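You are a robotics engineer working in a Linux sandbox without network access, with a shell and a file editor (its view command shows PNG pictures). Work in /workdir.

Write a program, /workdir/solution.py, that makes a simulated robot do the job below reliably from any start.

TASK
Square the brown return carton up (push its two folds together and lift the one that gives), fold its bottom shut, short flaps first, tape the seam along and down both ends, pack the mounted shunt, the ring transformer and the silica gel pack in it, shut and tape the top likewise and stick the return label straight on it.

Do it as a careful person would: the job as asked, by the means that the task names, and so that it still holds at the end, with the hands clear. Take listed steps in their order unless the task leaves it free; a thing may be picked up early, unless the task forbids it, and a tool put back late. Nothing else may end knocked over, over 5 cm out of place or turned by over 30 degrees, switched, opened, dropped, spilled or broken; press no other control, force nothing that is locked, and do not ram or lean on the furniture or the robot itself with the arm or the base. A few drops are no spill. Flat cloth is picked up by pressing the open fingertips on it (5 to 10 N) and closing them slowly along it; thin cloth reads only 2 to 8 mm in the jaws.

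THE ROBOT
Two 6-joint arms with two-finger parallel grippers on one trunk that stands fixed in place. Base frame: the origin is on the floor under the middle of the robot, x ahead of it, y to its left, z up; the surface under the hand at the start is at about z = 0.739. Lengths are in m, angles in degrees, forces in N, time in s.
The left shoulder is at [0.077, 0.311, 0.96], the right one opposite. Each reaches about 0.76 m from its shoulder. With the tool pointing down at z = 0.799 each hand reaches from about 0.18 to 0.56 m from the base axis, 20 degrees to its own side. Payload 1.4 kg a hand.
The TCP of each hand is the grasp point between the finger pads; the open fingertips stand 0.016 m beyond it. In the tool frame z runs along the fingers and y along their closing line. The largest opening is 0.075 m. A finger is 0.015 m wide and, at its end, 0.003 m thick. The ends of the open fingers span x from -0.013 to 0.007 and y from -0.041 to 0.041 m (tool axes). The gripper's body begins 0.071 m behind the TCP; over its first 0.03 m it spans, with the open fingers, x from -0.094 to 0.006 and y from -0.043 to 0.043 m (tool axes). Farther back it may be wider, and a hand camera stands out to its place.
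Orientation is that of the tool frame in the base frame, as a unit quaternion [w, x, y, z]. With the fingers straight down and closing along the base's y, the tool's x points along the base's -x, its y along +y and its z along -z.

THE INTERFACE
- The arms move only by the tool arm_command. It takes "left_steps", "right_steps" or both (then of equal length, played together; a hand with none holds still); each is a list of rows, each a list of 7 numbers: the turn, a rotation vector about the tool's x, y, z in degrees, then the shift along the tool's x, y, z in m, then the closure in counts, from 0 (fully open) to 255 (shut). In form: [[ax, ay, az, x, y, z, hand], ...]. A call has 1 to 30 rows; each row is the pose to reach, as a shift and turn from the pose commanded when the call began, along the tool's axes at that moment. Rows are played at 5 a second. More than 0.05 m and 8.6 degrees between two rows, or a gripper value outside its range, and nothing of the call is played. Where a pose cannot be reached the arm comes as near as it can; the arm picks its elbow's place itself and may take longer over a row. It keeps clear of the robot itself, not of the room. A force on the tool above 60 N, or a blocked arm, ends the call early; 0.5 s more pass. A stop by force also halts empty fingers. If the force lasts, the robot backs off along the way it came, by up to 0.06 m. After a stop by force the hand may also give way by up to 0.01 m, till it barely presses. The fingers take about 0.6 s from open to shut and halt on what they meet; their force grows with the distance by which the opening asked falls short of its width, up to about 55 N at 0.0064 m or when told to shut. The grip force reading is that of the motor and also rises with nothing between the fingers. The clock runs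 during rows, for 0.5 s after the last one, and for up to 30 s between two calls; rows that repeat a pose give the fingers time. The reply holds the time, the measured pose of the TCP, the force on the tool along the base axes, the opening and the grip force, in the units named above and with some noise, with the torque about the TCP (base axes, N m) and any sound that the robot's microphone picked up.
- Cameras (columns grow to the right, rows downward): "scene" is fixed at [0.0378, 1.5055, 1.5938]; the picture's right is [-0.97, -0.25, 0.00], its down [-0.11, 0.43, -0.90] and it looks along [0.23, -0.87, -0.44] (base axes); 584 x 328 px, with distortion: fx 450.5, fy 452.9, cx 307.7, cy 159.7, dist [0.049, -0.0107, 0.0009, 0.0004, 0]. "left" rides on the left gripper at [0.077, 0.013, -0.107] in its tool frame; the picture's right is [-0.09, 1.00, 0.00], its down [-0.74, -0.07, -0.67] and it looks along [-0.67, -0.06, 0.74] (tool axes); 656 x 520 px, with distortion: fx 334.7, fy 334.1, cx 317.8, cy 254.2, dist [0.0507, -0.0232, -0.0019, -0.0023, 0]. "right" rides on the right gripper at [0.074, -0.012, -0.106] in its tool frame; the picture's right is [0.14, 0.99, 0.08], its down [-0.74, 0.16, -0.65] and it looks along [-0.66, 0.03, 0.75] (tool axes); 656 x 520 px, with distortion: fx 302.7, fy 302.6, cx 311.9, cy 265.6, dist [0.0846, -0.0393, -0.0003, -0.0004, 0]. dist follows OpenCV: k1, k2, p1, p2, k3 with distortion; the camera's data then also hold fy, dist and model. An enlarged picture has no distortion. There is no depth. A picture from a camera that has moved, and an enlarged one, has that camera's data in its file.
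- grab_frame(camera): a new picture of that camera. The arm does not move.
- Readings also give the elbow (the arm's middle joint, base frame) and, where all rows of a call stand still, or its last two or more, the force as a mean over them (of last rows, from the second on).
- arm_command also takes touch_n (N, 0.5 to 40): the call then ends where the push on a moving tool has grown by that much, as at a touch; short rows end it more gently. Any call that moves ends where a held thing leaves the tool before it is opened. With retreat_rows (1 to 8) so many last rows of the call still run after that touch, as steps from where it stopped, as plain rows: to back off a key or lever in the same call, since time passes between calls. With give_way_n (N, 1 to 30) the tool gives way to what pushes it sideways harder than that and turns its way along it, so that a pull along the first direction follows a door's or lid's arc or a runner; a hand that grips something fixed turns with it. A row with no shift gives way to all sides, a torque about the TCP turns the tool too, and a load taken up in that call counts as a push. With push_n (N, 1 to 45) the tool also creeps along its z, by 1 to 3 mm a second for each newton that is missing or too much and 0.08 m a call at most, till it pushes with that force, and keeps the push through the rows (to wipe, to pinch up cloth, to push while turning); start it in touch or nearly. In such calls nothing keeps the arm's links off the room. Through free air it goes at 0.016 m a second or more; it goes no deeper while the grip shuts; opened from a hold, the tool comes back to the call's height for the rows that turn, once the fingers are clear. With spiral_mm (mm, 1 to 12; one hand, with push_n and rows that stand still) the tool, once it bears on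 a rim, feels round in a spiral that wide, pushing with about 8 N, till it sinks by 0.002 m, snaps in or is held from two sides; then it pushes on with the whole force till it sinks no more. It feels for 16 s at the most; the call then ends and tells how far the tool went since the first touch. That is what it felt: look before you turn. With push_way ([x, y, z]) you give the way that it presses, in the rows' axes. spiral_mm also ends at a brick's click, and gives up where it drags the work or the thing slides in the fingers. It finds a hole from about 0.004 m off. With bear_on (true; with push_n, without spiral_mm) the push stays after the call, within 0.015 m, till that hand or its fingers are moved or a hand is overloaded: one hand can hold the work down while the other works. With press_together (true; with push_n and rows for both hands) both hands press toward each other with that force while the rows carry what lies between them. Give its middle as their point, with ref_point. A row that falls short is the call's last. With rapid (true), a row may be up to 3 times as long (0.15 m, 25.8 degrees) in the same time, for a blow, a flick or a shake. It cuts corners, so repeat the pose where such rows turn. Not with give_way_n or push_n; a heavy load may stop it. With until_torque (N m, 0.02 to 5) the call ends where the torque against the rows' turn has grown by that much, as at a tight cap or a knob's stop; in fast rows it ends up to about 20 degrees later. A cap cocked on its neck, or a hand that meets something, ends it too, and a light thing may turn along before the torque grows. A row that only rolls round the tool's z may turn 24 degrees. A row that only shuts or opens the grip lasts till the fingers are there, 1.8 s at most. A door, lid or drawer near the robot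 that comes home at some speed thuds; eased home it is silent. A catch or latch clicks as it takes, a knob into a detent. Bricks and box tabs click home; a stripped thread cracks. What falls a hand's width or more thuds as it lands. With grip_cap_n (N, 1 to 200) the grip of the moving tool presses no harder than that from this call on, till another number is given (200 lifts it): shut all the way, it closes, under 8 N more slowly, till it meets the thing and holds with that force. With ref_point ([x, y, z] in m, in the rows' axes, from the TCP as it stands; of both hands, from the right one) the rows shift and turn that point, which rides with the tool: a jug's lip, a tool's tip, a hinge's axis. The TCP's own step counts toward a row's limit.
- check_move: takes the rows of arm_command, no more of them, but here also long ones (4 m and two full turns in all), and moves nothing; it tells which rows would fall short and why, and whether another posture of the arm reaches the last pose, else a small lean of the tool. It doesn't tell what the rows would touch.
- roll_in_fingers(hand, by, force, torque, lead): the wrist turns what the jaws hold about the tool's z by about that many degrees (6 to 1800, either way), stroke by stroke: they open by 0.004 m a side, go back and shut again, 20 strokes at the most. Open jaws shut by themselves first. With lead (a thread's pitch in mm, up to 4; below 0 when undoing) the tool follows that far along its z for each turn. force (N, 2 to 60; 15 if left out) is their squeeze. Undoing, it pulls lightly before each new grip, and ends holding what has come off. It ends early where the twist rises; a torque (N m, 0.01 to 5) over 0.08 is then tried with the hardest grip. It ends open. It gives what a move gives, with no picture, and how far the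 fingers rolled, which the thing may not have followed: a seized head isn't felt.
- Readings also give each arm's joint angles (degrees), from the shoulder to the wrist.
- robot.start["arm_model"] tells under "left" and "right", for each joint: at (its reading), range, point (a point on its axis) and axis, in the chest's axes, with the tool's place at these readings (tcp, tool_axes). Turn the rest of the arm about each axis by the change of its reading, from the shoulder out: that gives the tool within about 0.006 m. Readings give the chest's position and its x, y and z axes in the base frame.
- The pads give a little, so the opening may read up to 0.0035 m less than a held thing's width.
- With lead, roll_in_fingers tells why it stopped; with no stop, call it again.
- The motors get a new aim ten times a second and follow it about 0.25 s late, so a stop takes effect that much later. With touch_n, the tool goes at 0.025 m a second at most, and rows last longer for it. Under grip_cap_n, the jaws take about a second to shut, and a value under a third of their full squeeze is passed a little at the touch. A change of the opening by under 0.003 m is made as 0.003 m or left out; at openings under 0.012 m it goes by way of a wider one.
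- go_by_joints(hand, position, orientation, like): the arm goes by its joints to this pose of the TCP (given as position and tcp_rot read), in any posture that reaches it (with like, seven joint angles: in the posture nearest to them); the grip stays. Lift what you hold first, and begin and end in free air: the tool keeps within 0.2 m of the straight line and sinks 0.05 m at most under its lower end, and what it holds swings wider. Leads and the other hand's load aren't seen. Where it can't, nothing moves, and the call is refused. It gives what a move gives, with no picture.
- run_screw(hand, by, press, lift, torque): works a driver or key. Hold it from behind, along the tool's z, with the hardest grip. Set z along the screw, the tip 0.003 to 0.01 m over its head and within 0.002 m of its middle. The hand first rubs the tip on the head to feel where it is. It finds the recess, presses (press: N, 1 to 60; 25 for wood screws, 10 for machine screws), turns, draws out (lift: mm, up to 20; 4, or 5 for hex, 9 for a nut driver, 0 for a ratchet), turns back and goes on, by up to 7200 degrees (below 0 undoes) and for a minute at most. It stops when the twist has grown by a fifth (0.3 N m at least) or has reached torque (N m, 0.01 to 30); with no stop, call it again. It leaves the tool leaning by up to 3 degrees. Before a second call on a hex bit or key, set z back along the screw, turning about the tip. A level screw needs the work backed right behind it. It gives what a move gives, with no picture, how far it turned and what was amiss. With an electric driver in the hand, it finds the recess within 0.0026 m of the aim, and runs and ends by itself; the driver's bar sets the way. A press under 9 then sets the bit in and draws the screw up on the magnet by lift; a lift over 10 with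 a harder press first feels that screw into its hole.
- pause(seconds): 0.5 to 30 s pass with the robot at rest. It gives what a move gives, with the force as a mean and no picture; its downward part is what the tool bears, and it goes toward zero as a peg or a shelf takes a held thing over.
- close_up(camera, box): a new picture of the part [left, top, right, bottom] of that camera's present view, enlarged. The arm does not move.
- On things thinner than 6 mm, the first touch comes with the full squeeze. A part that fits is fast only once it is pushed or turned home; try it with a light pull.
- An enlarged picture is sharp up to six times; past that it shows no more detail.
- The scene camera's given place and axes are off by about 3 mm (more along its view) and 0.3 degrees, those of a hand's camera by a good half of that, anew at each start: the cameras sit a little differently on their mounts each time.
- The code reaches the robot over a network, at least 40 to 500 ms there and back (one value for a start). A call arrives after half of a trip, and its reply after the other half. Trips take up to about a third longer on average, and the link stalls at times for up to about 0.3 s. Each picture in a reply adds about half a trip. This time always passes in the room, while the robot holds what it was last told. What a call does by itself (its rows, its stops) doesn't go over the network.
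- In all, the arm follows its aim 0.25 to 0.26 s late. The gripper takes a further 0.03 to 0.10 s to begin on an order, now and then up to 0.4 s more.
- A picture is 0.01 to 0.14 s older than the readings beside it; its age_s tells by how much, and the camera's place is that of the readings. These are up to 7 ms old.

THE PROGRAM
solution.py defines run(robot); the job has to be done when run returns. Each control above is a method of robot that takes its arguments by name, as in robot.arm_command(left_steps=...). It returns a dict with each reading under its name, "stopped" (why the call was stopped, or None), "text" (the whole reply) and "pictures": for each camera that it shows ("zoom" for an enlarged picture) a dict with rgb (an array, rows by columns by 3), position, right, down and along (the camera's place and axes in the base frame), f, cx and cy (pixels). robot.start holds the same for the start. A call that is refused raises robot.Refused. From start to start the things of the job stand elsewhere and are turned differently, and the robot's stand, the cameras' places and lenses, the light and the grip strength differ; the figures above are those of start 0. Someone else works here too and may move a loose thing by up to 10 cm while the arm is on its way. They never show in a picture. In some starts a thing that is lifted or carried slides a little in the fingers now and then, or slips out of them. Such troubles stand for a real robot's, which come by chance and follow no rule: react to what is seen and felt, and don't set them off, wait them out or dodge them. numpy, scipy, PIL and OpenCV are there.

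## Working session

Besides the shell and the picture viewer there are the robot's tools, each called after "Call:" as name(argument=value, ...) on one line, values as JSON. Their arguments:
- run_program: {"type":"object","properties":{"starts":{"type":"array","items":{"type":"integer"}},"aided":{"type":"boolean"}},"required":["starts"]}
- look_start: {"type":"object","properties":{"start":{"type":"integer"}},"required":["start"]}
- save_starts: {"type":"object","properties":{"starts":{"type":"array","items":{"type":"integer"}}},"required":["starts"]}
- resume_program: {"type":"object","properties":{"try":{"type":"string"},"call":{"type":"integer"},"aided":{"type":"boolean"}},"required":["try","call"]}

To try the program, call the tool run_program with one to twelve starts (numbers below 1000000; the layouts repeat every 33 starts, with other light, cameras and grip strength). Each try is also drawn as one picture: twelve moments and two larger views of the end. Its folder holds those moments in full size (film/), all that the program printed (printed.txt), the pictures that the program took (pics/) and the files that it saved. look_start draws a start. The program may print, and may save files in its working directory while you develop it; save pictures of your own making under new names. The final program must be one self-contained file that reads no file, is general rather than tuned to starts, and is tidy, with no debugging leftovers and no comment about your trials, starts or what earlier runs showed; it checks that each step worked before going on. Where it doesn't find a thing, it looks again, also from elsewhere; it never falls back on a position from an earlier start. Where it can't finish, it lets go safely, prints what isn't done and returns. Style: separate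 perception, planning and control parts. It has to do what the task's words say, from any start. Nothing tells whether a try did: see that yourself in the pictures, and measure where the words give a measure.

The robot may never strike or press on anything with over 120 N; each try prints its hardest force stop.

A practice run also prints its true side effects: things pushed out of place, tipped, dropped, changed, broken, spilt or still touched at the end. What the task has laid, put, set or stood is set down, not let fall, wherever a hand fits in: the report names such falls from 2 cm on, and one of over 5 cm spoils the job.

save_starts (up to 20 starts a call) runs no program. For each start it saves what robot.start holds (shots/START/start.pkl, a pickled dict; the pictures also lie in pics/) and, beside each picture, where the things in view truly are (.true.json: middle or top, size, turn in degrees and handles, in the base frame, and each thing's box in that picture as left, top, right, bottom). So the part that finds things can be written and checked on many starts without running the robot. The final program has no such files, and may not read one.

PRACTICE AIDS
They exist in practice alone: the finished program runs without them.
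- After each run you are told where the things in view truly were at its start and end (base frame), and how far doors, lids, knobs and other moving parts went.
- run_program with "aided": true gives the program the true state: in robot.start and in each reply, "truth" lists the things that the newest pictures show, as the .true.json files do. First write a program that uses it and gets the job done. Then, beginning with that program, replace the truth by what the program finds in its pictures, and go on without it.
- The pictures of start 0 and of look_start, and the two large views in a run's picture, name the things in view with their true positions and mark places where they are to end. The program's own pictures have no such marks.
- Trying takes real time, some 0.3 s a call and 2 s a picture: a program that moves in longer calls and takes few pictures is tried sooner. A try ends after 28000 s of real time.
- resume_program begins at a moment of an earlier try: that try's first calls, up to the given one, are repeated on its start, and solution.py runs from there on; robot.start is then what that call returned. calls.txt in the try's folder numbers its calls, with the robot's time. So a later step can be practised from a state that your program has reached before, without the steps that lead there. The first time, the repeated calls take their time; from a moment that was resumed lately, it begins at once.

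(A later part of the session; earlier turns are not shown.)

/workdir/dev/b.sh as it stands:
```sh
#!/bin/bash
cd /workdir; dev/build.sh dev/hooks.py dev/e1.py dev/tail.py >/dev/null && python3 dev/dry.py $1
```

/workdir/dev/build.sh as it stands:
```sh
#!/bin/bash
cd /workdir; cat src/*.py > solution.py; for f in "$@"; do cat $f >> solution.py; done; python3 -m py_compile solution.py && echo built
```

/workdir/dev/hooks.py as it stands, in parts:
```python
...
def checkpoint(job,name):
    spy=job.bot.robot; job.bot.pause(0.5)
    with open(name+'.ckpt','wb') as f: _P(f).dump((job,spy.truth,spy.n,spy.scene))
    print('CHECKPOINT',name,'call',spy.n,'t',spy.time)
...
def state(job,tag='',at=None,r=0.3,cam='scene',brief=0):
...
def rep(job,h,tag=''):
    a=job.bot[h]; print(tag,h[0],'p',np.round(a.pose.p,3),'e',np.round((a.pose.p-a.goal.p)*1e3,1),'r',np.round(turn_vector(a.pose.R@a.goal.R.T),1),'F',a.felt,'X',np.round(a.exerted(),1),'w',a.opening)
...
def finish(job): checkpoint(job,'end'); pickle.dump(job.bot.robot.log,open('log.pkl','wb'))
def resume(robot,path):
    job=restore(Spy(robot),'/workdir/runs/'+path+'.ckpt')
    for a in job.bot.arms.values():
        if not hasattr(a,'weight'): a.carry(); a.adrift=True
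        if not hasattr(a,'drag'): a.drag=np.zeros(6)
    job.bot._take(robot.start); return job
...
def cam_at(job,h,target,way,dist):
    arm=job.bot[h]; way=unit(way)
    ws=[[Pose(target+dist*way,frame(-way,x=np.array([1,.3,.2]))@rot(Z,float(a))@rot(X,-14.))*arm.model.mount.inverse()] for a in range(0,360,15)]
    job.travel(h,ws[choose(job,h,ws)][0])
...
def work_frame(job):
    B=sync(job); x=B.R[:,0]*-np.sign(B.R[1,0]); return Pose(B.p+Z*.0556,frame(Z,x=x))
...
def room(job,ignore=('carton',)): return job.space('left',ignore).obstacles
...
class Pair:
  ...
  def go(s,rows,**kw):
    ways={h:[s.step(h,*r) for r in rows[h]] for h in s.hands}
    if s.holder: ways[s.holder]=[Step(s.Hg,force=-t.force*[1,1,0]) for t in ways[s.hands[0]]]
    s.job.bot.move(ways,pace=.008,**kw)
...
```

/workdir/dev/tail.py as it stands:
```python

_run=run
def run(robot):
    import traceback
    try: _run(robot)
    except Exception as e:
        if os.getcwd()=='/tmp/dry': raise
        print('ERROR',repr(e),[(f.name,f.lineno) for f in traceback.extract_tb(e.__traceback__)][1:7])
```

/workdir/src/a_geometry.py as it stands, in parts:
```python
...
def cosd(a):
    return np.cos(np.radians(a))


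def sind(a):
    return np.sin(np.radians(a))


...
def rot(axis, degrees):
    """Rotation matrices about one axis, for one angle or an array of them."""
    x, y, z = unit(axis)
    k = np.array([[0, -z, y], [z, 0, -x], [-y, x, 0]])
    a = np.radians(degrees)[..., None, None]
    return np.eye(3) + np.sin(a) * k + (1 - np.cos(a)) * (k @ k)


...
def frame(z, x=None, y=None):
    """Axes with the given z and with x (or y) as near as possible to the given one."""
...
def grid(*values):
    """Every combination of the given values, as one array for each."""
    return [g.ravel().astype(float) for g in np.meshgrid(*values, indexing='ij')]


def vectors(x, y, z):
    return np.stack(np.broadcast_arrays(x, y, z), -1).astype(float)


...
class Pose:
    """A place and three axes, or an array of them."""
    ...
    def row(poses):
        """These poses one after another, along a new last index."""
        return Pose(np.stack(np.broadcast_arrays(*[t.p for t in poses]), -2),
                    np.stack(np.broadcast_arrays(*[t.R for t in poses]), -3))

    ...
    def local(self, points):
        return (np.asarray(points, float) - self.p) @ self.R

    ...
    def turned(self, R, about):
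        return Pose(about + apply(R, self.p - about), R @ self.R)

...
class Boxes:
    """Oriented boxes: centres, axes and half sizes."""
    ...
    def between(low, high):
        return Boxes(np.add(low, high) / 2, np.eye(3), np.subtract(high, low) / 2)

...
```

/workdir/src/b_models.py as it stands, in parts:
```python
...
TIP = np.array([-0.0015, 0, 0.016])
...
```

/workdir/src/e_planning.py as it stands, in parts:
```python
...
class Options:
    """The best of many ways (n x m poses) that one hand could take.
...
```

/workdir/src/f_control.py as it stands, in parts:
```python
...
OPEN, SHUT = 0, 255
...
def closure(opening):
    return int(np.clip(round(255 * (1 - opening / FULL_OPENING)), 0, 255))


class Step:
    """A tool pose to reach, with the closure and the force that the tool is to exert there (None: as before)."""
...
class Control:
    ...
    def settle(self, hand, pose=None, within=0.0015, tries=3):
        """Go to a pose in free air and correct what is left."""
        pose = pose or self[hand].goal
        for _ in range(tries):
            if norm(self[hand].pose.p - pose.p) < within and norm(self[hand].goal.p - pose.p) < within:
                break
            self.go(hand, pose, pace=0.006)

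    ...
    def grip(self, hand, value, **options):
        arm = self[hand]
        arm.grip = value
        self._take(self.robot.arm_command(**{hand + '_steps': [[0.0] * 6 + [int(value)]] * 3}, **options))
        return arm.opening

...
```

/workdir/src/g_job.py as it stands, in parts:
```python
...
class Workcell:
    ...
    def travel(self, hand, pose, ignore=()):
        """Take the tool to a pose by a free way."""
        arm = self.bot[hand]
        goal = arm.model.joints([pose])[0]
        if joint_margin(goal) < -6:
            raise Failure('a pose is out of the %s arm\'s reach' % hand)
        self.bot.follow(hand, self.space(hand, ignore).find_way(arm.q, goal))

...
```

```bash
cd /workdir && cat dev/hooks.py
```

```text
# ---- dev hooks
import pickle, io, os, time
np.set_printoptions(precision=4,suppress=True,linewidth=170)
trace=print; DRY=__name__=='sol'
class Spy:
    def __init__(s,robot):
        s.r=robot; s.start=robot.start; s.Refused=robot.Refused; s.truth={}; s.fresh={}; s.n=0; s.log=[]; s.time=0; s.note(robot.start)
    def note(s,o):
        if o.get('truth') is not None and o.get('pictures'):
            s.fresh={t['name'].replace('brown return carton ',''):t for t in o['truth']}; s.truth.update(s.fresh)
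        s.time=o.get('time',s.time); s.heard=s.__dict__.get('heard',[])+([o['heard']] if 'heard' in o else [])
        for k in o:
            if k not in('text','pictures','truth','stopped') and not k.startswith(('left_','right_','chest','time','arm_model','taken')) and 'allow a turn' not in k and 'of its own' not in k and 'stopped in row' not in k and 'stops so far' not in k and k not in s.__dict__.setdefault('said',{}) and not s.said.update({k:1}): print('NOTE',s.n,k,str(o[k])[:150])
        if o.get('stopped') and 'as was asked' not in o['stopped'] and 'changed by as much' not in o['stopped']: print('STOP',s.n,o['stopped'][:150])
        return o
    def __getattr__(s,k):
        f=getattr(s.r,k)
        def g(**kw):
            s.n+=1; o=s.note(f(**kw)); s.log.append((s.n,k,kw,{a:b for a,b in o.items() if a not in('pictures','truth')})); return o
        return g
class _P(pickle.Pickler):
    def persistent_id(s,o):
        if isinstance(o,Spy): return '@robot'
        if isinstance(o,type) and globals().get(o.__name__) is o and o.__module__==Spy.__module__: return o.__name__
def checkpoint(job,name):
    spy=job.bot.robot; job.bot.pause(0.5)
    with open(name+'.ckpt','wb') as f: _P(f).dump((job,spy.truth,spy.n,spy.scene))
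    print('CHECKPOINT',name,'call',spy.n,'t',spy.time)
def restore(spy,path):
    class U(pickle.Unpickler):
        def persistent_load(s,k): return spy if k=='@robot' else globals()[k]
    job,truth,spy.n,spy.scene=U(io.BytesIO(path) if isinstance(path,bytes) else open(path,'rb')).load(); spy.truth={**truth,**spy.truth}; return job
def true_boxes(job):
    for k,t in job.bot.robot.truth.items():
        if k in('mounted shunt','ring transformer','silica gel pack','red tape gun','label feeder'):
            job.things[k]=Boxes(t['centre'],rot(Z,t['yaw']),np.array(t['size'])/2)
def true_carton(spy):
    T=spy.truth['brown return carton']; return Pose(T['centre'],rot(Z,T['yaw']))
def state(job,tag='',at=None,r=0.3,cam='scene',brief=0):
    spy=job.bot.robot
    if cam=='scene':
        c=spy.scene; v=View('scene',c,camera_pose(c)); p=np.array(spy.truth['brown return carton']['centre'])+[0,-0.03,0.07] if at is None else np.array(at)
        u,w=v.project(p); k=min(291,c['f']/v.depth(p)*r); u=np.clip(u,k,583-k); w=np.clip(w,k*.56,327-k*.56)
        spy.close_up(camera='scene',box=[int(a) for a in(max(0,u-k),max(0,w-k*.56),min(583,u+k),min(327,w+k*.56))])
    elif at is None: spy.grab_frame(camera=cam)
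    else:
        d=job.bot.calibration.camera(cam,job.bot[cam].q).local(at); u,w=d[:2]/d[2]*320+[328,260]; k=320*r/d[2]; u,w=np.clip(u,k,655-k),np.clip(w,k*.8,519-k*.8)
        spy.close_up(camera=cam,box=[int(a) for a in(max(0,u-k),max(0,w-k*.8),min(655,u+k),min(519,w+k*.8))])
    T=spy.fresh.get('brown return carton',{})
    print('STATE',tag,T.get('centre'),T.get('yaw'),T.get('tilt'),' '.join(k.split()[0][0].upper()+k.split()[1][0]+'=%.1f'%v['now'] for k,v in sorted(spy.fresh.items(),key=lambda kv:kv[0].split()[::-1][-2:]) if 'now' in v and not(brief and (k[0] in 'lr' or 'wall' in k))),end='' if brief else '\n')
def rep(job,h,tag=''):
    a=job.bot[h]; print(tag,h[0],'p',np.round(a.pose.p,3),'e',np.round((a.pose.p-a.goal.p)*1e3,1),'r',np.round(turn_vector(a.pose.R@a.goal.R.T),1),'F',a.felt,'X',np.round(a.exerted(),1),'w',a.opening)
def begin(robot):
    spy=Spy(robot); spy.scene=robot.start['pictures']['scene']; job=Workcell(spy); true_boxes(job)
    job.carton=true_carton(spy); job.table=job.carton.p[2]-.002; job.things['carton']=carton_panels(2).at(job.carton); return job
def finish(job): checkpoint(job,'end'); pickle.dump(job.bot.robot.log,open('log.pkl','wb'))
def resume(robot,path):
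    job=restore(Spy(robot),'/workdir/runs/'+path+'.ckpt')
    for a in job.bot.arms.values():
        if not hasattr(a,'weight'): a.carry(); a.adrift=True
        if not hasattr(a,'drag'): a.drag=np.zeros(6)
    job.bot._take(robot.start); return job
def finger(tip,R,w=0.):
    "tool pose whose lower finger's inner tip edge is at tip"
    return Pose(tip-R@(TIP-Y*np.sign(R[2,1])*w/2),R)
PANEL_NAMES=['brown return carton','right wall','back wall','left wall']+[w+' '+e+' flap' for e in('bottom','top') for w in('front','right','back','left')]
def true_state(job,start=9):
    "pose, opening, flaps from the newest truth, in the job's gauge"
    spy=job.bot.robot
    if not hasattr(job,'gauge'):
        import json
        T=[t for t in json.load(open('/workdir/shots/%d/pics/000_scene.true.json'%start))['things'] if t['name']==PANEL_NAMES[0]][0]
        job.gauge=job.carton*Pose(T['centre'],rot(Z,T['yaw'])).inverse()
    F=spy.fresh; op=[F[k]['now'] if k!='back wall' else 180-F[k]['now'] for k in PANEL_NAMES[1:4] if k in F]; op=op[0] if op else spy.truth['left wall']['now']
    fl=np.array([spy.truth.get(k,{}).get('now',0.) for k in PANEL_NAMES[4:]]); P=carton_panels(op,fl)
    ks=[i for i,k in enumerate(PANEL_NAMES) if k in F]; A=P.C[ks]; B=np.array([F[PANEL_NAMES[i]]['centre'] for i in ks])
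    R=Rotation.align_vectors(B-B.mean(0),A-A.mean(0))[0].as_matrix()
    return job.gauge*Pose(B.mean(0)-R@A.mean(0),R),op,fl
def tip_pose(point,R,way,w=0.):
    d=R.T@way; return Pose(point-R@TIP-way*(abs(d[0])*.0065+abs(d[1])*(w/2+.003)),R)
def choose(job,hand,ways,ignore=(),opening=None,cost=0.,alone=True):
    q=job.bot[hand].model.joints(ways if isinstance(ways,Pose) else [p for w in ways for p in w]).reshape(len(ways),-1,6)
    m=joint_margin(q).min(1)
    if q.shape[1]>1: m=np.minimum(m,60-np.abs(np.diff(q,axis=1)).max((1,2)))
    good=np.flatnonzero(m>-3); good=good[np.argsort((cost-np.minimum(m/15,1))[good])[:400]]
    if not len(good): raise Failure('nothing reachable for %s: %.1f'%(hand,m.max()))
    gap=job.space(hand,ignore,opening,alone).clearance(q[good].reshape(-1,6)).reshape(len(good),-1).min(1)
    sc=np.minimum(m[good]/15,1)+2*np.minimum(gap/.03,1)-(cost+0*m)[good]; k=sc.argmax()
    if os.getcwd()=='/tmp/dry': print('CHOOSE',hand,len(good),'of',len(ways),'margin %.1f gap %.3f'%(m[good[k]],gap[k]),np.round(q[good[k]][[0,-1]]).tolist())
    return good[k]
def box_frame(C,op): return Pose(C([WIDTH/2*cosd(op),0,.002+WIDTH/2*sind(op)]),C.R)
def quarter(job,B0,B1,force=8.,w=.06,lift=.05):
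    b=job.bot; top=job.table+.175
    up0=Pose([*B0.p[:2],max(B0.p[2]+.02,top-.03)],B0.R); up1=Pose([*B1.p[:2],max(B1.p[2]+.02,top-.03)],B1.R)
    shares=[0,0,.2,.4,.6,.8,1,1]; way=[B0]+[up0.towards(up1,s)+Z*.03*np.sin(np.pi*s) for s in shares[1:-1]]+[B1]
    plans={}
    for h in HANDS:
        s=-np.sign(B0.R[1,0])*SIDE[h]   # inward = s*x
        opts=list(itertools.product(range(0,360,15),(-40,-25,-10,10,25,40),(-40,-25,-10,10,25,40)))
        def mk(phi,l0,l1): return [B*tip_pose(-s*X*(LENGTH/2+CARD),rot(X,float(phi))@frame(s*X,x=Y)@rot(Y,l0+(l1-l0)*t*1.),s*X,w) for B,t in zip(way,shares)]
        ways=[mk(*o) for o in opts]; k=choose(job,h,ways,('carton',),w,np.array([abs(o[1]-o[2])/100 for o in opts])); print(opts[k]); plans[h]=ways[k],s
    for h,(p,s) in plans.items():
        b.grip(h,closure(w)); job.travel(h,p[0]-s*B0.R[:,0]*.025)
    b.move({h:[p[0]-s*B0.R[:,0]*.002] for h,(p,s) in plans.items()},pace=.005)
    b.move({h:[Step(p[0],force=s*B0.R[:,0]*force)] for h,(p,s) in plans.items()},pace=.005); state(job,'squeezed'); rep(job,'left'); rep(job,'right')
    for dz in (.015,.035):
        b.move({h:[p[0]+Z*dz] for h,(p,s) in plans.items()},pace=.005); state(job,'lift'); rep(job,'left'); rep(job,'right')
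    for a,e in((1,2),(2,3),(3,4),(4,7),(7,8)):
        b.move({h:[Step(p[k],force=s*way[k].R[:,0]*force) for k in range(a,e)] for h,(p,s) in plans.items()},pace=.012); state(job,'turn'); rep(job,'left'); rep(job,'right')
    b.move({h:[Step(p[-1],force=0*X),p[-1]-s*B1.R[:,0]*.02] for h,(p,s) in plans.items()},pace=.005); state(job,'released')
def sync(job):
    C,op,fl=true_state(job); job.things['carton']=carton_panels(op,fl).at(C); return box_frame(C,op)
BOX=Pose([0,0,-.077])
def lying(job,xy,yaw,roll,panels):
    B=Pose([*xy,0],rot(Z,float(yaw))@rot(X,-float(roll))); return B+Z*(job.table-panels.at(B).corners()[...,2].min())
def weigh(job,h,P,tag):
    b=job.bot; a=b[h]; out=[]
    for s in (1,-1,1,-1):
        b.go(h,P+Z*.02*s,pace=.008); b.go(h,P,pace=.005,hold=5); out.append([a.felt[2],a.exerted()[2],*(a.told_joints()-a.q)[1:4]])
    print('WEIGH',tag,np.mean(out,0),np.array(out)[:,0])
def roll_up(job,h,B0,xy,yaw,roll0,roll1,fl,end=0):
    b=job.bot; panels=carton_panels(90,fl).at(BOX); y0=heading(B0.R[:,0]); ss=np.linspace(0,1,10)
    way=[lying(job,B0.p[:2]+s*(xy-B0.p[:2]),y0+s*wrap(yaw-y0),roll0+s*(roll1-roll0),panels)+Z*.02*(0<s<1) for s in ss]
    e=1-2*end; up=np.sign(B0.R[2,2]); sg,el,az,x=grid((0,180),(0,10,20),range(-60,61,15),(-.03,0,.03))
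    G=lambda t: Pose(vectors(x,-e*.113,up*.077),rot(Z,az)@rot(X,-e*up*el*max(0,1-3*t))@frame(e*Y,y=Z)@rot(Z,sg))
    ways=Pose.row([way[0]*G(0)-e*.05*B0.R[:,1]]+[B*G(t) for B,t in zip(way,ss)]+[way[-1]*G(1)+Z*.05])
    k=choose(job,h,ways,('carton',),.03,(el+abs(az)/4)/60+abs(x)*8); print('DBG',sg[k],el[k],az[k],x[k]); w=ways[k]
    b.grip(h,closure(.045)); job.travel(h,w[0]); b.go(h,w[1],pace=.008); print(b.grip(h,SHUT)); state(job,'pinched')
    b[h].carry(weight=1.3,middle=G(1)[k].inverse().p)
    b.go(h,w[1]+Z*.02,*w[2:10],pace=.012); state(job,'roll'); b.go(h,w[10],pace=.006); b[h].carry(); b.go(h,w[10]); state(job,'down'); rep(job,h)
    b.grip(h,closure(.03)); b.go(h,w[-1]); state(job,'released')
def gun_truth(job):
    T=job.bot.robot.truth['red tape gun']; return (Pose() if DRY else job.gauge)*Pose(T['centre'],rot(Z,T['yaw']))
def cam_at(job,h,target,way,dist):
    arm=job.bot[h]; way=unit(way)
    ws=[[Pose(target+dist*way,frame(-way,x=np.array([1,.3,.2]))@rot(Z,float(a))@rot(X,-14.))*arm.model.mount.inverse()] for a in range(0,360,15)]
    job.travel(h,ws[choose(job,h,ws)][0])
def zoom(job,h,target,r):
    v=job.bot.view(h,job.bot.robot.grab_frame(camera=h)['pictures'][h]); u,w=v.project(target); k=v.f[0]*r/v.depth(target)
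    job.bot.robot.close_up(camera=h,box=[int(a) for a in(max(0,u-k),max(0,w-k*.8),min(655,u+k),min(519,w+k*.8))])
def gs(job,tag,at=None,r=.25):
    state(job,tag,at=job.bot['right'].pose.p if at is None else at,r=r); T=job.bot.robot.fresh.get('red tape gun',{}); print('GUN',{k:v for k,v in T.items() if k in('centre','yaw','tilt','handles')}); rep(job,'right')
def work_frame(job):
    B=sync(job); x=B.R[:,0]*-np.sign(B.R[1,0]); return Pose(B.p+Z*.0556,frame(Z,x=x))
def tips(points,R): return Pose(points,R)*Pose(-TIP+Z*.003)
def room(job,ignore=('carton',)): return job.space('left',ignore).obstacles
def pinch_up(job,h,panel,toward,move=None):
    "pinch a standing flap from above near its end, and move the carton"
    b=job.bot; P=job.things['carton']; c=P.C[panel]; x=P.R[panel][:,0]; x=x*np.sign(x@toward); up=P.R[panel][:,1]; up=up*np.sign(up[2]); n=np.cross(up,x); move=Pose() if move is None else move
    sg,ln,d=grid((0,180),range(-20,61,10),(.05,.07,.085)); G=Pose(c+up*.018+d[:,None]*x,rot(n,ln)@frame(-up,y=n)@rot(Z,sg)); ways=Pose.row([G+Z*.05,G,move*G,move*G+Z*.05]); b[h].carry()
    o=Options(b[h],ways,room(job),P[[k for k in range(12) if k!=panel]],abs(ln-45)/60+abs(d-.085)*10,.04,bare=0); k=o.index[0]; print('DBG hold',sg[k],ln[k],d[k],o.margins[0].round())
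    b.grip(h,closure(.04)); job.travel(h,ways[k][0]); b.go(h,G[k],pace=.01); print(b.grip(h,SHUT))
    if norm(ways[k][2].p-G[k].p)>.01:
        b[h].carry(weight=1.3,middle=G[k].local(P.C.mean(0))); b.go(h,G[k]+Z*.02,ways[k][2]+Z*.02,ways[k][2]); b[h].carry(); b.go(h,ways[k][2])
def unpinch(job,h):
    b=job.bot; b.grip(h,closure(.035)); b[h].carry(); b.go(h,Step(b[h].goal+Z*.05,force=0*X))
class Pair:
  def __init__(s,job,W,short,top,rho=.06,hands=HANDS,F=5.,w=.075,shift=0*X):
    s.job,s.rho,s.top,s.hands=job,rho,top,hands; b=job.bot; s.plan={}; A=np.r_[0,np.linspace(0,top,6)]; rk=[]
    s.holder=OTHER[hands[0]] if len(hands)==1 else None; ws={h:w if short or h=='right' else 0 for h in hands}
    for h in hands:
        w=ws[h]; sp,lo,l1,sd=grid((0,180),range(-10,61,5),range(-25,50,5),[0]) if w else grid(range(0,360,30),range(0,51,10),range(0,41,10),range(-45,46,15))
        out=W.R@(-X*SIDE[h] if short else Y*SIDE[h]); hinge=W.p+out*(.112 if short else .077)-Z*.004*short; s.shift=shift
        s.plan[h]=hinge,out,rot(out,sd)@frame(-Z,x=out)@rot(Z,sp),lo,l1; b[h].carry(point=TIP)
        obst=[carton_panels(90,[0]*4+([0,a,0,a] if short else [a,90,a,90])).at(W*Pose(-Z*.0556,rot(X,90.))*BOX) for a in A]
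        st=[s.step(h,a,F*(i>0),a,.03 if i==0 else .006) for i,a in enumerate(A)]; Fs=np.array([t.force for t in st])
        rk.append(Options(b[h],Pose.row([t.pose for t in st]),room(job),obst,abs(lo-l1)/200,w,Fs))
    if s.holder:
        s.H0=b[s.holder].pose; s.Hg=b[s.holder].goal; b[s.holder].carry(point=s.H0.local(hinge+.04*Z)); rk.append(Options.staying(b[s.holder],-Fs*[1,1,0]))
    for h,o,i in zip(hands,rk,rk[0].beside(rk[1])[1:]):
        k=o.index[i]; hinge,out,R,lo,l1=s.plan[h]; s.plan[h]=hinge,out,R[k],lo[k],l1[k]; print('DBG',R[k][:,2],lo[k],l1[k])
    for h in hands: b.grip(h,closure(ws[h])); job.travel(h,s.step(h,0,0,0,.03).pose)
  def step(s,h,a,F,af,off=.006):
    hinge,out,R,lo,l1=s.plan[h]; u,n=Z*cosd(a)-out*sind(a),Z*sind(a)+out*cosd(a)
    return Step(tips(hinge+(s.rho-(.012*a/90 if s.top<100 else 0))*u+off*n+s.shift*(.2+.8*ramp(a,110,50)),rot(np.cross(Z,out),lo+(l1-lo)*(a/s.top))@R),force=-F*(Z*sind(af)+out*cosd(af)))
  def read(s,h):
    hinge,out=s.plan[h][:2]; arm=s.job.bot[h]
    if s.holder: hinge=hinge+(s.job.bot[s.holder].pose.p-s.H0.p)*[1,1,0]
    d=arm.pose(TIP-Z*.003)-hinge; x,z=-d@out,d[2]; r=max(np.hypot(x,z),.01); a=np.degrees(np.arctan2(x,z)+np.arcsin(.006/r))
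    return a,r,-arm.exerted()@(Z*sind(a)+out*cosd(a))
  def go(s,rows,**kw):
    ways={h:[s.step(h,*r) for r in rows[h]] for h in s.hands}
    if s.holder: ways[s.holder]=[Step(s.Hg,force=-t.force*[1,1,0]) for t in ways[s.hands[0]]]
    s.job.bot.move(ways,pace=.008,**kw)
  def bend(s,F0,fmax=16):
    F={h:F0 for h in s.hands}; s.go({h:[(0,0,0),(15,F0*.8,5)] for h in s.hands}); want={h:15 for h in s.hands}
    for i in range(20):
        R={h:s.read(h) for h in s.hands}; tag=str([(round(want[h]),round(F[h],1),*np.round(np.multiply(R[h],[1,1e3,1])).astype(int).tolist()) for h in s.hands])
        state(s.job,tag) if i%3==2 else print(tag)
        if min(R[h][0] for h in s.hands)>s.top-7 or min(R[h][1] for h in s.hands)<.025 or min(F.values())>=fmax: break
        for h in s.hands: F[h]=float(np.clip(F[h]+.13*(want[h]-R[h][0]),2,fmax)); want[h]=min(R[h][0]+17,s.top)
        s.go({h:[((R[h][0]+want[h])/2,F[h],R[h][0]),(want[h],F[h],(R[h][0]+want[h])/2)] for h in s.hands})
    state(s.job,'bent'); return F
  def release(s,F):
    s.go({h:[(a,k*F[h],a) for a,k in zip(np.linspace(s.top,s.top*.55,6),[.7,.5,.35,.2,0,0])] for h in s.hands}); s.job.bot.move({h:[s.job.bot[h].goal+Z*.03] for h in s.hands})
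    if s.holder: unpinch(s.job,s.holder)
    state(s.job,'free'); sync(s.job)
def both(job,tag): state(job,tag); rep(job,'left'); rep(job,'right')
def fake(job,move):
    if os.getcwd()=='/tmp/dry': job.gauge=move*job.gauge
def hold_both(job,W,along,lean,F=18.,w=.06):
    "left fingers astride the seam; W.x points to the right/far end"
    b=job.bot; b['left'].carry(point=TIP); R=Pose.row([Pose(0*X,W.R@rot(Y,-float(lean))@frame(-Z,x=s*X)) for s in(1,-1)]).R
    ways=Pose.row([tips(W([along,0,z]),R) for z in(.075,.035,.004)]); o=Options(b['left'],ways,room(job),opening=w,forces=np.outer([0,.5,1],-F*Z)); print('DBG holdboth',o.index,o.margins.round().tolist()); w_=o.ways[0]
    b.grip('left',closure(w)); job.travel('left',w_[0]); b.settle('left'); state(job,'above')
    b.go('left',Step(w_[1],force=-.3*F*Z),pace=.006); state(job,'half'); rep(job,'left')
    b.go('left',Step(w_[2],force=-.7*F*Z),pace=.006); state(job,'down'); rep(job,'left')
    b.go('left',Step(w_[2],force=-F*Z),pace=.006); state(job,'held'); rep(job,'left')
def turn_carton(job,xy,yaw,end=0,lift=.02):
    b=job.bot; W=work_frame(job); P=job.things['carton']; best=[]
    for h,panel,extra in itertools.product(HANDS,(4+4*end,6+4*end),(0,180)):
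        c=P.C[panel]; x=P.R[panel][:,0]; up=P.R[panel][:,1]; up=up*np.sign(up[2]); n=np.cross(up,x); da=wrap(yaw+extra-heading(W.R[:,0]))
        sg,ln,d=grid((0,180),range(-50,51,10),(-.06,-.03,0,.03,.06)); G=Pose(c+up*.018+d[:,None]*x,rot(n,ln)@frame(-up,y=n)@rot(Z,sg))
        M=[Pose().turned(rot(Z,da*s),W.p)+s*np.r_[xy-W.p[:2],0] for s in np.linspace(0,1,5)]
        ways=Pose.row([G+Z*.045,G]+[m*G+Z*lift for m in M]+[M[-1]*G,M[-1]*G+Z*.045]); b[h].carry()
        o=Options(b[h],ways,room(job),P[[k for k in range(12) if k!=panel]],abs(ln)/200+abs(d)*3+abs(da)/300,.04,bare=0); best.append((o.score[0],h,o,M[-1]))
    _,h,o,M=max(best,key=lambda t:t[0]); w=o.ways[0]; print('DBG turn',h,o.margins[0].round()); job.rest(OTHER[h])
    b.grip(h,closure(.04)); job.travel(h,w[0]); b.go(h,w[1],pace=.01); print(b.grip(h,SHUT))
    b[h].carry(weight=1.3,middle=w[1].local(P.C.mean(0))); b.go(h,*w[2:8]); b[h].carry(); b.go(h,w[7]); unpinch(job,h); fake(job,M); state(job,'turned')
ROL=np.array([.1415,-.0505,0])
GUN_BOXES=Boxes.between([-.154,-.029,-.022],[-.02,-.006,.022])+Boxes.between([-.02,-.046,-.029],[.088,.062,.029])+Boxes.between([.088,-.063,-.029],[.154,-.02,.027])
GUN_BALLS=np.array([[x,-.0175,0,.024] for x in(-.135,-.1,-.065,-.03)]+[[.034+.028*cosd(a),.008+.028*sind(a),0,.031] for a in range(0,360,60)]+[[.105,-.04,0,.027],[.135,-.045,0,.027]])
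def gun_grip(B,lam,gx): return Pose(vectors(gx,-.0175,.004),rot(Y,-lam)@frame(-Z,x=X if B else -X))
def gun_load(arm,H): arm.carry(np.c_[H.local(GUN_BALLS[:,:3]),GUN_BALLS[:,3]],4.2,H.local([.01,-.005,0]),H.local(ROL))
def gun_at(x,z,t): return Pose([x,0,z],rot(Y,float(t))@np.column_stack([-Z,-X,Y]))*Pose(-ROL)
def take_gun(job,G,H):
    b=job.bot; T=G*H; b.grip('right',closure(.055)); job.travel('right',T-T.R[:,2]*.06); b.go('right',T,pace=.01); b.settle('right'); print('grip',b.grip('right',SHUT)); job.H=H
    gun_load(b['right'],H); job.things.pop('red tape gun',0); b.go('right',T+Z*.06,pace=.01)
def put_gun(job,G):
    b=job.bot; T=G*job.H; job.travel('right',T+Z*.05); b.go('right',T+Z*.003,pace=.008); b['right'].carry(); b.go('right',T); b.grip('right',closure(.05)); b.go('right',T-T.R[:,2]*.06); job.things['red tape gun']=GUN_BOXES.at(G)
def gun_err(job,tag,at,r=.16,cam='scene'):
    state(job,tag,at=at,r=r,brief=1,cam=cam); T=job.bot.robot.fresh.get('red tape gun'); a=job.bot['right']; G=a.pose*job.H.inverse()
    print('  roller',(job.S.local(G(ROL))*1e3).round(),'X',(a.exerted()@job.S.R).round(1),*(('err',(G.local(job.gauge(T['centre']))*1e3).round()) if T else ()),job.bot.robot.heard); job.bot.robot.heard=[]
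def steady_pose(job,S,t1):
    b=job.bot; H=job.H
    P=S*Pose.row([gun_at(*a) for a in [(-.06,.012,0),(0,.012,t1/3),(.05,.012,t1*2/3),(.1,.012,t1),(.126,.012,t1),(.126,-.055,t1)]]); Fs=np.array([[0,0,-5]]*4+[[0,0,0],[-5,0,0]])@S.R.T
    R=Options(b['right'],(P*H)[None],room(job),opening=.022,forces=Fs,keep=1)
    sx,az,el,sp=grid((-.04,0,.04),range(90,151,10),(35,45,55,65),range(0,360,30))
    T=S*tips(vectors(sx,-.06,.003),rot(Z,az+0.)@rot(Y,90+el)@rot(Z,sp))
    L=Options(b['left'],Pose.row([T+Z*.04]+[T]*5),room(job),job.things['carton'],forces=np.outer([0,1,1,1,1,1],-13*Z),bare=.02,keep=200)
    s,i,j=R.beside(L); k=L.index[j]; print('DBG steady',sx[k],az[k],el[k],sp[k]); return T[k]
def tape(job,F=5.,t1=53):
    b=job.bot; S,H=job.S,job.H; off=np.zeros(3); a=b['right']
    def roll(x,z,t,fx,fz,tries=3,show=1):
        f=np.array([fx,0,fz],float); free=f==0
        for i in range(tries):
            b.go('right',Step(S*(gun_at(x,z,t)+off*free)*H,force=S.R@f),pace=.005)
            e=([x,0,z]-S.local(a.pose(a.point)))*free
            if norm(e)<.004 or tries==1: break
            off[free]=np.clip(off+.7*e,-.02,.02)[free]
        if show: gun_err(job,str(i),S([x,0,0]),.13)
    roll(-.133,-.052,0,0,0,show=0); roll(-.125,-.052,0,F,0)
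    roll(-.125,-.014,0,F,0); roll(-.126,-.014,0,0,0,1,0); off[:]=0; roll(-.132,.018,0,0,0,1,0); roll(-.1,.016,0,0,0,show=0)
    roll(-.1,.011,0,0,-F,1); roll(-.04,.011,0,0,-F,1); checkpoint(job,'third')
    T=steady_pose(job,S,t1); b.go('left',Step(b['left'].goal,force=0*Z),b['left'].goal+S.R@[.04,0,.04]); b.grip('left',SHUT); job.travel('left',T+Z*.04)
    b.go('left',T+Z*.005); b.settle('left'); b.go('left',Step(T,force=-3*Z),Step(T,force=-13*Z)); rep(job,'left')
    roll(.06,.011,20,0,-F); roll(.098,.011,20,0,-F); roll(.098,.012,20,0,0,1,0); off[:]=0
    roll(.11,.022,t1,0,0,1,0); roll(.136,.018,t1,0,0,1,0); roll(.132,-.016,t1,0,0)
    roll(.125,-.016,t1,-F,0,1); roll(.125,-.052,t1,-F,0); checkpoint(job,'down')
    for t in(45,39,33): roll(.125,-.052,t,-F,0,1)
    roll(.125,-.052,36,0,0,1,0); roll(.15,-.05,40,0,0,1)
def flip(job,xy,yaw,F=5.):
    b=job.bot; B=sync(job); n=B.R[:,2]*np.sign(B.R[1,2]); A=Pose(B.p,frame(Z,y=n)); P=job.things['carton'].at(A.inverse())
    ss=np.array([0,0,.17,.33,.5,.67,.83,1,1]); back=np.r_[.025,np.zeros(7),.025]; da=wrap(yaw-heading(A.R[:,0]))
    way=[Pose(A.p+s*np.r_[xy-A.p[:2],0],rot(Z,da*s)@A.R@rot(Y,90*s)) for s in ss]; way=[T+Z*(job.table-P.at(T).corners()[...,2].min()) for T in way]
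    work=[P.at(B) for B in way]; O={}; ns=np.array([T.R[:,1] for T in way])
    tilt,r0,lag,sp=grid((40,50,60,70),range(-100,21,10),(0,15,30,45),(1,-1))
    for h in HANDS:
        s_=SIDE[h]; b[h].carry(point=TIP)
        G=lambda s: Pose([-.09,.079*s_,.034],rot(Y,r0+lag*ramp(s,.17,.67)-90*s)@rot(X,-s_*tilt)@frame(-Z,y=s_*Y)@rot(Z,90-90*sp))*Pose(-TIP-np.outer(sp,Y)*.0375)
        O[h]=Options(b[h],Pose.row([B*G(s)+s_*B.R[:,1]*(d+.012) for B,d,s in zip(way,back,ss)]),room(job),work,-lag/150,.075,-s_*F*ns*(back==0)[:,None],bare=0)
    s,i,j=O['right'].beside(O['left']); ks={'right':i,'left':j}; ways={h:O[h].ways[ks[h]]-SIDE[h]*.012*ns for h in HANDS}
    for h in HANDS:
        k=O[h].index[ks[h]]; print('DBG',h,tilt[k],r0[k],lag[k],sp[k]); b[h].carry(point=TIP+sp[k]*.0375*Y)
        b.grip(h,OPEN); job.travel(h,ways[h][0]); b.settle(h,ways[h][1]+SIDE[h]*n*.005)
    def to(ks,f=1,**kw): b.move({h:[Step(ways[h][k],force=-SIDE[h]*f*F*ns[k]+.5*Z*(1<k<5)) for k in ks] for h in HANDS},**kw)
    def show(t): state(job,t,at=A.p,r=.25,brief=1); print(*[((b[h].pose.p-b[h].goal.p)@A.R*1e3).round() for h in HANDS],*[(b[h].exerted()@A.R).round(1) for h in HANDS])
    to([1],0); to([1]); show('squeezed')
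    to([2],pace=.008); show('15'); to([3,4],pace=.012); show('45'); to([5,6],pace=.012); show('75'); to([7],pace=.006); to([7],0); to([8],0); show('free'); fake(job,way[-1]*A.inverse())
def slide(job,xy,yaw,F=6.):
    b=job.bot; W=work_frame(job); best=[]; da=wrap(yaw-heading(W.R[:,0]),180)
    M=[Pose().turned(rot(Z,da*s),W.p)+s*np.r_[xy-W.p[:2],0] for s in np.linspace(0,1,5)]
    sp,ln,x=grid(range(0,360,30),range(-30,31,10),(-.05,0,.05)); G=W*tips(vectors(x,0,.003),rot(Z,sp)@DOWN@rot(Y,ln))
    for h in HANDS:
        b[h].carry(point=TIP); o=Options(b[h],Pose.row([G+Z*.025]+[m*G for m in M]+[M[-1]*G+Z*.025]),room(job),cost=abs(ln)/100+abs(x)*5,opening=.075,forces=np.outer([0,1,1,1,1,1,0],-F*Z)); best.append((o.score[0],h,o))
    _,h,o=max(best); w=o.ways[0]; k=o.index[0]; print('DBG slide',h,o.margins[0].round(),sp[k],ln[k],x[k]); b.grip(h,OPEN); job.travel(h,w[0])
    b.go(h,w[1],Step(w[1],force=-F*Z),*w[2:6],pace=.01); b.go(h,Step(w[5],force=0*Z),w[6]); fake(job,M[-1]); job.rest(h); state(job,'slid')
def stand_up(job,xy,yaws,end,hands=HANDS):
    "pinch the upper flap of the lying carton and stand it up"
    b=job.bot; B=sync(job); P=job.things['carton']; k=4+4*end+P.C[4+4*end:8+4*end,2].argmax(); inw=B.R[:,1]*(1-2*end); A=Pose(B.p,frame(Z,x=inw)); L=P.at(A.inverse()); ss=np.linspace(0,1,8)
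    sg,el,az,x,le=grid((0,180),(0,10,20),range(-60,61,15),(-.03,0,.03),[0]); best=[]
    G=lambda t: Pose(L.C[k]+vectors(-.018,x,0),rot(Z,az)@rot(Y,el*max(0,1-3*t))@frame(X,y=Z)@rot(Z,sg))
    for h,yaw in itertools.product(hands,yaws):
        da=wrap(yaw-heading(inw)-90*(k%2==0),180); way=[Pose(A.p+s*np.r_[xy-A.p[:2],0],rot(Z,da*s*s)@A.R@rot(Y,90*s)) for s in ss]; way=[T+Z*(job.table+.012*(0<s<1)-L.at(T).corners()[...,2].min()) for T,s in zip(way,ss)]
        ways=Pose.row([way[0]*G(0)-.045*A.R[:,0]]+[T*G(t) for T,t in zip(way,ss)]+[way[-1]*G(1)+Z*.045]); b[h].carry()
        o=Options(b[h],ways,room(job),cost=(el+abs(az)/4)/60+abs(x)*8+abs(yaw-yaws[0])/100,opening=.04); best.append((o.score[0],h,yaw,o,way[-1]))
    _,h,yaw,o,T=max(best,key=lambda t:t[0]); w=o.ways[0]; i=o.index[0]; print('DBG stand',h,yaw,o.margins[0].round(),sg[i],el[i],az[i],x[i])
    b.grip(h,closure(.045)); job.travel(h,w[0]); b.go(h,w[1],pace=.008); print(b.grip(h,SHUT)); state(job,'pinched')
    b[h].carry(weight=1.3,middle=w[1].local(B.p)); b.go(h,*w[2:5],pace=.012); state(job,'half'); b.go(h,*w[5:8],pace=.012); b.go(h,w[8],pace=.006); b[h].carry(); b.go(h,w[8]); state(job,'down'); rep(job,h)
    b.grip(h,closure(.03)); b.go(h,w[-1]); fake(job,T*A.inverse()); state(job,'released')
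```

```bash
cd /workdir
cat > dev/e1.py <<'E'
def run(robot):
    job=resume(robot,'057_start9/end'); b=job.bot; state(job); W=work_frame(job); spy=b.robot; h='right'; a=b[h]
    def show(t,at,r=.13,cam='left'):
        state(job,t,at=at,r=r,cam=cam,brief=1); T=spy.fresh.get('return label',{}); print(); print({k:v for k,v in T.items() if k not in('name','box')},spy.heard,W.local(job.gauge(T['centre'])) if T else ''); spy.heard=[]; rep(job,h)
    best=[]
    for sd,dr in itertools.product((1,-1),(90,-90)):
        L=W*Pose([0,.034*sd,.002],rot(Z,float(dr)))
        at=lambda y,z,e=0:L*(job.LG.turned(rot(X,float(e)),np.array([0,-.043,0]))+[0,y,z])
        o=Options(a,Pose.row([at(.023,.09),at(.023,.064),at(.012,.04,3),at(.004,.02,5),at(.002,.008,5),at(-.03,.012,5)])[None],room(job),job.things['carton']); best.append((o.score[0],o,L)); print('DBG',sd,dr,o.margins[0].round())
    _,o,L=max(best,key=lambda t:t[0]); w=o.ways[0]
    cam_at(job,'left',L.p,[.1,1,.5],.4)
    job.travel(h,w[0]); b.settle(h); show('above',L.p+Z*.03)
    for k in(1,2,3,4):
        b.go(h,w[k],pace=.006); show(str(k),L.p+Z*.02)
    checkpoint(job,'laid')
    b.go(h,Step(w[4]+Z*.004,grip=closure(.012)),hold=3); show('open',L.p+Z*.02)
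    b.go(h,w[5],pace=.004); show('back',L.p+Z*.02)
    b.go(h,w[5]+Z*.04,pace=.006); show('up',L.p+Z*.02)
    finish(job)
E
dev/b.sh
```

```text
DBG 1 90 [-120.   51.  118.]
DBG 1 -90 [-281.   76.   11.]
DBG -1 90 [-94.  54. 124.]
DBG -1 -90 [-280.   70.   10.]
CHOOSE left 2 of 24 margin 8.1 gap 0.147 [[5.0, 15.0, 70.0, 80.0, 52.0, -102.0], [5.0, 15.0, 70.0, 80.0, 52.0, -102.0]]
  File "solution.py", line 1378, in run
    try: _run(robot)
  File "solution.py", line 1366, in run
    job.travel(h,w[0]); b.settle(h); show('above',L.p+Z*.03)
  File "solution.py", line 1012, in travel
    raise Failure('a pose is out of the %s arm\'s reach' % hand)
sol.Failure: a pose is out of the right arm's reach
```

```bash
cd /workdir && cat > dev/e1.py <<'E'
def run(robot):
    job=resume(robot,'047_start9/end'); b=job.bot; state(job); W=work_frame(job); spy=b.robot; h='right'; a=b[h]
    job.things['wall']=Boxes.between([-1,-1,0],[1,-.59,2])
    job.things.pop('feeder'); L0=job.gauge*Pose([.583,-.429,.821],rot(Z,-127.))
    def show(t,at,r=.13,cam='left'):
        state(job,t,at=at,r=r,cam=cam,brief=1); T=spy.fresh.get('return label',{}); print(); print({k:v for k,v in T.items() if k not in('name','box','size')},spy.heard,W.local(job.gauge(T['centre'])) if T else ''); spy.heard=[]; rep(job,h)
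    e0,e1,az,sg,sd,dr=grid((0,10,20,30,40),(25,35,45,55),range(-60,61,15),(0,180),(1,-1),(90,-90))
    G=lambda e,y=0,z=0:Pose(vectors(0,y-.043,z),rot(X,-e)@rot(Z,az)@frame(Y,y=Z)@rot(Z,sg))*Pose(-TIP)
    L=W*Pose(vectors(0,.034*sd,.002),rot(Z,dr)); P=L0*G(e0,0,.016*sind(e0))
    o0=Options(a,Pose.row([P*Pose(-.04*Z),P,P+Z*.1]),room(job,('label feeder',)),job.things['label feeder'],e0/80+abs(az)/100,.03,keep=10**4)
    o1=Options(a,Pose.row([L*G(e1,.1-.1*cosd(e1+10),.1*sind(e1+10)+.025),L*G(e1,.1-.1*cosd(e1+10),.1*sind(e1+10)),L*G(e1,.012,.04),L*G(e1,.004,.02),L*G(e1,.002,.008),L*G(e1,-.03,.015)]),room(job),job.things['carton'],e1/80,.012,keep=10**4)
    sc=np.full((2,len(e0)),-99.); sc[0,o0.index]=o0.score; sc[1,o1.index]=o1.score; k=sc.sum(0).argmax(); i,j=list(o0.index).index(k),list(o1.index).index(k)
    print('DBG',e0[k],e1[k],az[k],sg[k],sd[k],dr[k],o0.margins[i].round(),o1.margins[j].round()); L=L[k]; w=o0.ways[i]
    cam_at(job,'left',L0.p+Z*.03,[0,1,.3],.55)
    b.grip(h,closure(.03)); job.travel(h,w[0]); b.go(h,w[1],pace=.008); b.settle(h); print(b.grip(h,SHUT)); show('pinched',L0.p); b.go(h,w[2],pace=.006); show('lifted',L0.p+Z*.05)
    w=o1.ways[j]
    cam_at(job,'left',L.p,[.5,1,.6],.4)
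    job.travel(h,w[0]); b.settle(h); show('above',L.p+Z*.03)
    for k in(1,2,3,4):
        b.go(h,w[k],pace=.006); show(str(k),L.p+Z*.02)
    job.L=L; checkpoint(job,'laid')
    b.go(h,Step(w[4]+Z*.004,grip=closure(.012)),hold=3); show('open',L.p+Z*.02)
    b.go(h,w[5],pace=.004); show('back',L.p+Z*.02)
    b.go(h,w[5]+Z*.04,pace=.006); show('up',L.p+Z*.02)
    finish(job)
E
dev/b.sh
```

```text
DBG 30.0 35.0 15.0 180.0 -1.0 -90.0 [36. 28. 54.] [30. 78. 13.]
CHOOSE left 6 of 24 margin 26.3 gap 0.051 [[29.0, 44.0, 54.0, 37.0, 59.0, -66.0], [29.0, 44.0, 54.0, 37.0, 59.0, -66.0]]
  File "solution.py", line 1384, in run
    try: _run(robot)
  File "solution.py", line 1371, in run
    cam_at(job,'left',L.p,[.5,1,.6],.4)
  File "solution.py", line 1191, in cam_at
    job.travel(h,ws[choose(job,h,ws)][0])
  File "solution.py", line 1140, in choose
    if not len(good): raise Failure('nothing reachable for %s: %.1f'%(hand,m.max()))
sol.Failure: nothing reachable for left: -16.3
```

```bash
cd /workdir && sed -i "s/\[.5,1,.6\],.4)/[-.1,1,.7],.42)/" dev/e1.py && dev/b.sh
```

```text
DBG 30.0 35.0 15.0 180.0 -1.0 -90.0 [36. 28. 54.] [30. 78. 13.]
CHOOSE left 6 of 24 margin 26.3 gap 0.051 [[29.0, 44.0, 54.0, 37.0, 59.0, -66.0], [29.0, 44.0, 54.0, 37.0, 59.0, -66.0]]
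CHOOSE left 4 of 24 margin 21.7 gap 0.150 [[14.0, -7.0, 88.0, 66.0, 66.0, -95.0], [14.0, -7.0, 88.0, 66.0, 66.0, -95.0]]
DRY OK t=50
```

Call:
resume_program(try="047_start9", call=315, aided=true)

```text
start 9: the program ran to its end; ended at 744 s after 31 calls; force stops 0; side effects: ret label is still touched; picture: runs/058_start9/film.png
truly, at the start (base frame, m): brown return carton middle [0.489, 0.125, 0.747], turned -80.0 degrees; mounted shunt middle [0.491, 0.417, 0.76], turned -88.0 degrees; brown return carton inside top [0.441, 0.117, 0.824], turned -80.0 degrees; ring transformer middle [0.707, 0.185, 0.764], turned -98.0 degrees; silica gel pack middle [0.705, 0.329, 0.761], turned 49.0 degrees; return label middle [0.583, -0.429, 0.821], turned -127.0 degrees; brown return carton back bottom flap middle [0.423, -0.038, 0.757], turned to 0.0 degrees (shut 90.0, open 0.0); brown return carton left bottom flap middle [0.395, 0.145, 0.754], turned to 0.0 degrees (shut 90.0, open 0.0); brown return carton front bottom flap middle [0.397, 0.109, 0.747], turned to 0.0 degrees (shut 90.0, open 0.0); brown return carton back wall middle [0.515, -0.022, 0.757], turned to 178.0 degrees (shut 90.0, open 0.0); brown return carton left wall middle [0.483, 0.16, 0.754], turned to 2.0 degrees (shut 90.0, open 0.0); brown return carton left top flap middle [0.572, 0.175, 0.754], turned to 0.0 degrees (shut 90.0, open 0.0); brown return carton back top flap middle [0.608, -0.006, 0.757], turned to 0.0 degrees (shut 90.0, open 0.0); brown return carton front top flap middle [0.582, 0.142, 0.747], turned to 0.0 degrees (shut 90.0, open 0.0); red tape gun middle [0.594, -0.266, 0.775], turned -14.0 degrees
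truly, at the end (base frame, m): brown return carton middle [0.358, -0.036, 0.877], turned -47.0 degrees; mounted shunt middle [0.491, 0.417, 0.76], turned -88.0 degrees; brown return carton inside top [0.413, 0.017, 0.927], turned -47.0 degrees; ring transformer middle [0.707, 0.185, 0.764], turned -98.0 degrees; silica gel pack middle [0.705, 0.329, 0.761], turned 49.0 degrees; return label middle [0.396, -0.022, 0.96], turned -137.0 degrees; brown return carton front bottom flap middle [0.385, -0.01, 0.933], turned to 90.3 degrees (shut 90.0, open 0.0); brown return carton left bottom flap middle [0.364, 0.067, 0.927], turned to 92.5 degrees (shut 90.0, open 0.0); brown return carton back bottom flap middle [0.446, 0.038, 0.933], turned to 90.4 degrees (shut 90.0, open 0.0); brown return carton right bottom flap middle [0.467, -0.039, 0.926], turned to 94.5 degrees (shut 90.0, open 0.0); brown return carton left wall middle [0.339, 0.096, 0.877], turned to 87.5 degrees (shut 90.0, open 0.0); brown return carton back wall middle [0.474, 0.065, 0.878], turned to 92.5 degrees (shut 90.0, open 0.0); brown return carton right wall middle [0.492, -0.067, 0.877], turned to 87.5 degrees (shut 90.0, open 0.0); brown return carton front top flap middle [0.358, -0.035, 0.783], turned to 1.1 degrees (shut 90.0, open 0.0); brown return carton left top flap middle [0.34, 0.096, 0.787], turned to 0.0 degrees (shut 90.0, open 0.0); brown return carton back top flap middle [0.474, 0.065, 0.784], turned to 0.1 degrees (shut 90.0, open 0.0)
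truly, parts that move: brown return carton back bottom flap turns from 90 (shut) to 0 (open) degrees: 0 at the start, 0 to 90.4 on the way, 90.4 at the end; brown return carton left bottom flap turns from 90 (shut) to 0 (open) degrees: 0 at the start, 0 to 92.7 on the way, 92.5 at the end; brown return carton front bottom flap turns from 90 (shut) to 0 (open) degrees: 0 at the start, 0 to 90.3 on the way, 90.3 at the end; brown return carton back wall turns from 90 (shut) to 0 (open) degrees: 178 at the start, 92.5 to 178 on the way, 92.5 at the end; brown return carton left wall turns from 90 (shut) to 0 (open) degrees: 2 at the start, 2 to 87.5 on the way, 87.5 at the end; brown return carton left top flap turns from 90 (shut) to 0 (open) degrees: 0 at the start, 0 to 0 on the way, 0 at the end; brown return carton back top flap turns from 90 (shut) to 0 (open) degrees: 0 at the start, 0 to 0.1 on the way, 0.1 at the end; brown return carton front top flap turns from 90 (shut) to 0 (open) degrees: 0 at the start, 0 to 1.2 on the way, 1.1 at the end
6  0.  -3.7] X [-2.3  1.2  1.7] w 0.0003
STATE above [0.413, -0.062, 0.877] -32.0 90 Bb=90.4 Fb=90.3 Bt=0.1 Ft=1.2
{'centre': [0.449, -0.041, 0.995], 'yaw': -122.0, 'tilt': 47, 'foot_top_z': [0.954, 1.035]} [] [ 0.0165 -0.0406  0.0623]
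 r p [ 0.412 -0.025  1.037] e [-0.8  0.1 -0.9] r [-0.2  0.4  0.1] F [-2.8 -6.8 -3.2] X [ 1.  0. -0.] w 0.0
STATE 1 [0.413, -0.062, 0.877] -32.0 90 Bb=90.4 Fb=90.3 Bt=0.1 Ft=1.2
{'centre': [0.453, -0.041, 0.972], 'yaw': -122.0, 'tilt': 43, 'foot_top_z': [0.934, 1.009]} [] [ 0.0199 -0.0385  0.0393]
 r p [ 0.413 -0.024  1.012] e [-0.   0.2 -1.7] r [0.1 0.3 0.1] F [ 0.1 -0.2  1.4] X [ 0.8 -0.3 -0.3] w 0.0
STATE 2 [0.413, -0.062, 0.877] -32.0 90 Bb=90.4 Fb=90.3 Bt=0.1 Ft=1.2
{'centre': [0.445, -0.036, 0.958], 'yaw': -122.0, 'tilt': 24, 'foot_top_z': [0.934, 0.981]} [] [ 0.0105 -0.0384  0.0253]
 r p [ 0.398 -0.014  0.984] e [-0.5  0.9  0.9] r [0.2 0.1 0.2] F [1.2 0.5 2.6] X [ 0.3 -0.1  0.1] w 0.0
STATE 3 [0.413, -0.062, 0.877] -32.0 90 Bb=90.4 Fb=90.3 Bt=0.1 Ft=1.2
{'centre': [0.441, -0.034, 0.947], 'yaw': -122.0, 'tilt': 3, 'foot_top_z': [0.934, 0.961]} [] [ 0.006  -0.0388  0.0143]
 r p [ 0.392 -0.011  0.963] e [ 0.1 -0.4  0.7] r [0.1 0.4 0.1] F [ 1.1 -0.6  1.9] X [-0.1  0.3  0.3] w 0.0
STATE 4 [0.412, -0.062, 0.877] -32.0 90 Bb=90.4 Fb=90.3 Bt=0.1 Ft=1.1
{'centre': [0.44, -0.035, 0.945], 'yaw': -122.0, 'tilt': 0, 'foot_top_z': [0.934, 0.956]} [] [ 0.0057 -0.0402  0.0123]
 r p [ 0.391 -0.011  0.959] e [ 0.7 -1.2  8.1] r [-0.4 -0.8 -0.1] F [-0.2  0.1  4.1] X [ 0.8  0.4 -1.8] w 0.0
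CHECKPOINT laid call 339 t 734.6
STATE open [0.412, -0.061, 0.877] -32.0 90 Bb=90.4 Fb=90.3 Bt=0.1 Ft=1.1
{'centre': [0.438, -0.033, 0.941], 'yaw': -122.0, 'tilt': 0, 'foot_top_z': [0.934, 0.947]} [] [ 0.0029 -0.0395  0.0083]
 r p [ 0.39  -0.01   0.955] e [-0.2 -0.3  0. ] r [-0.2 -0.2  0. ] F [-2.3 -6.3 -0.4] X [-1.1 -0.9 -0.1] w 0.0122
STATE back [0.374, -0.048, 0.877] -41.0 90 Bb=90.4 Fb=90.3 Bt=0.1 Ft=1.1
{'centre': [0.405, -0.024, 0.942], 'yaw': -132.0, 'tilt': 0, 'foot_top_z': [0.934, 0.95]} [] [-0.0299 -0.0491  0.0093]
 r p [0.362 0.007 0.958] e [-1.  -0.4  0.3] r [0.1 0.3 0.1] F [-0.3 -6.  -1.2] X [0.3 0.1 0.2] w 0.0122
STATE up [0.358, -0.036, 0.877] -47.0 90 Bb=90.4 Fb=90.3 Bt=0.1 Ft=1.1
{'centre': [0.396, -0.022, 0.96], 'yaw': -137.0, 'tilt': 45, 'foot_top_z': [0.934, 0.986]} [] [-0.0386 -0.0521  0.0273]
 r p [0.363 0.007 0.995] e [-0.2  0.1 -2.5] r [-0.4  0.6 -0. ] F [ 1.1 -0.7 -3.6] X [ 1.   0.2 -0.3] w 0.0122
CHECKPOINT end call 346 t 743.7
```

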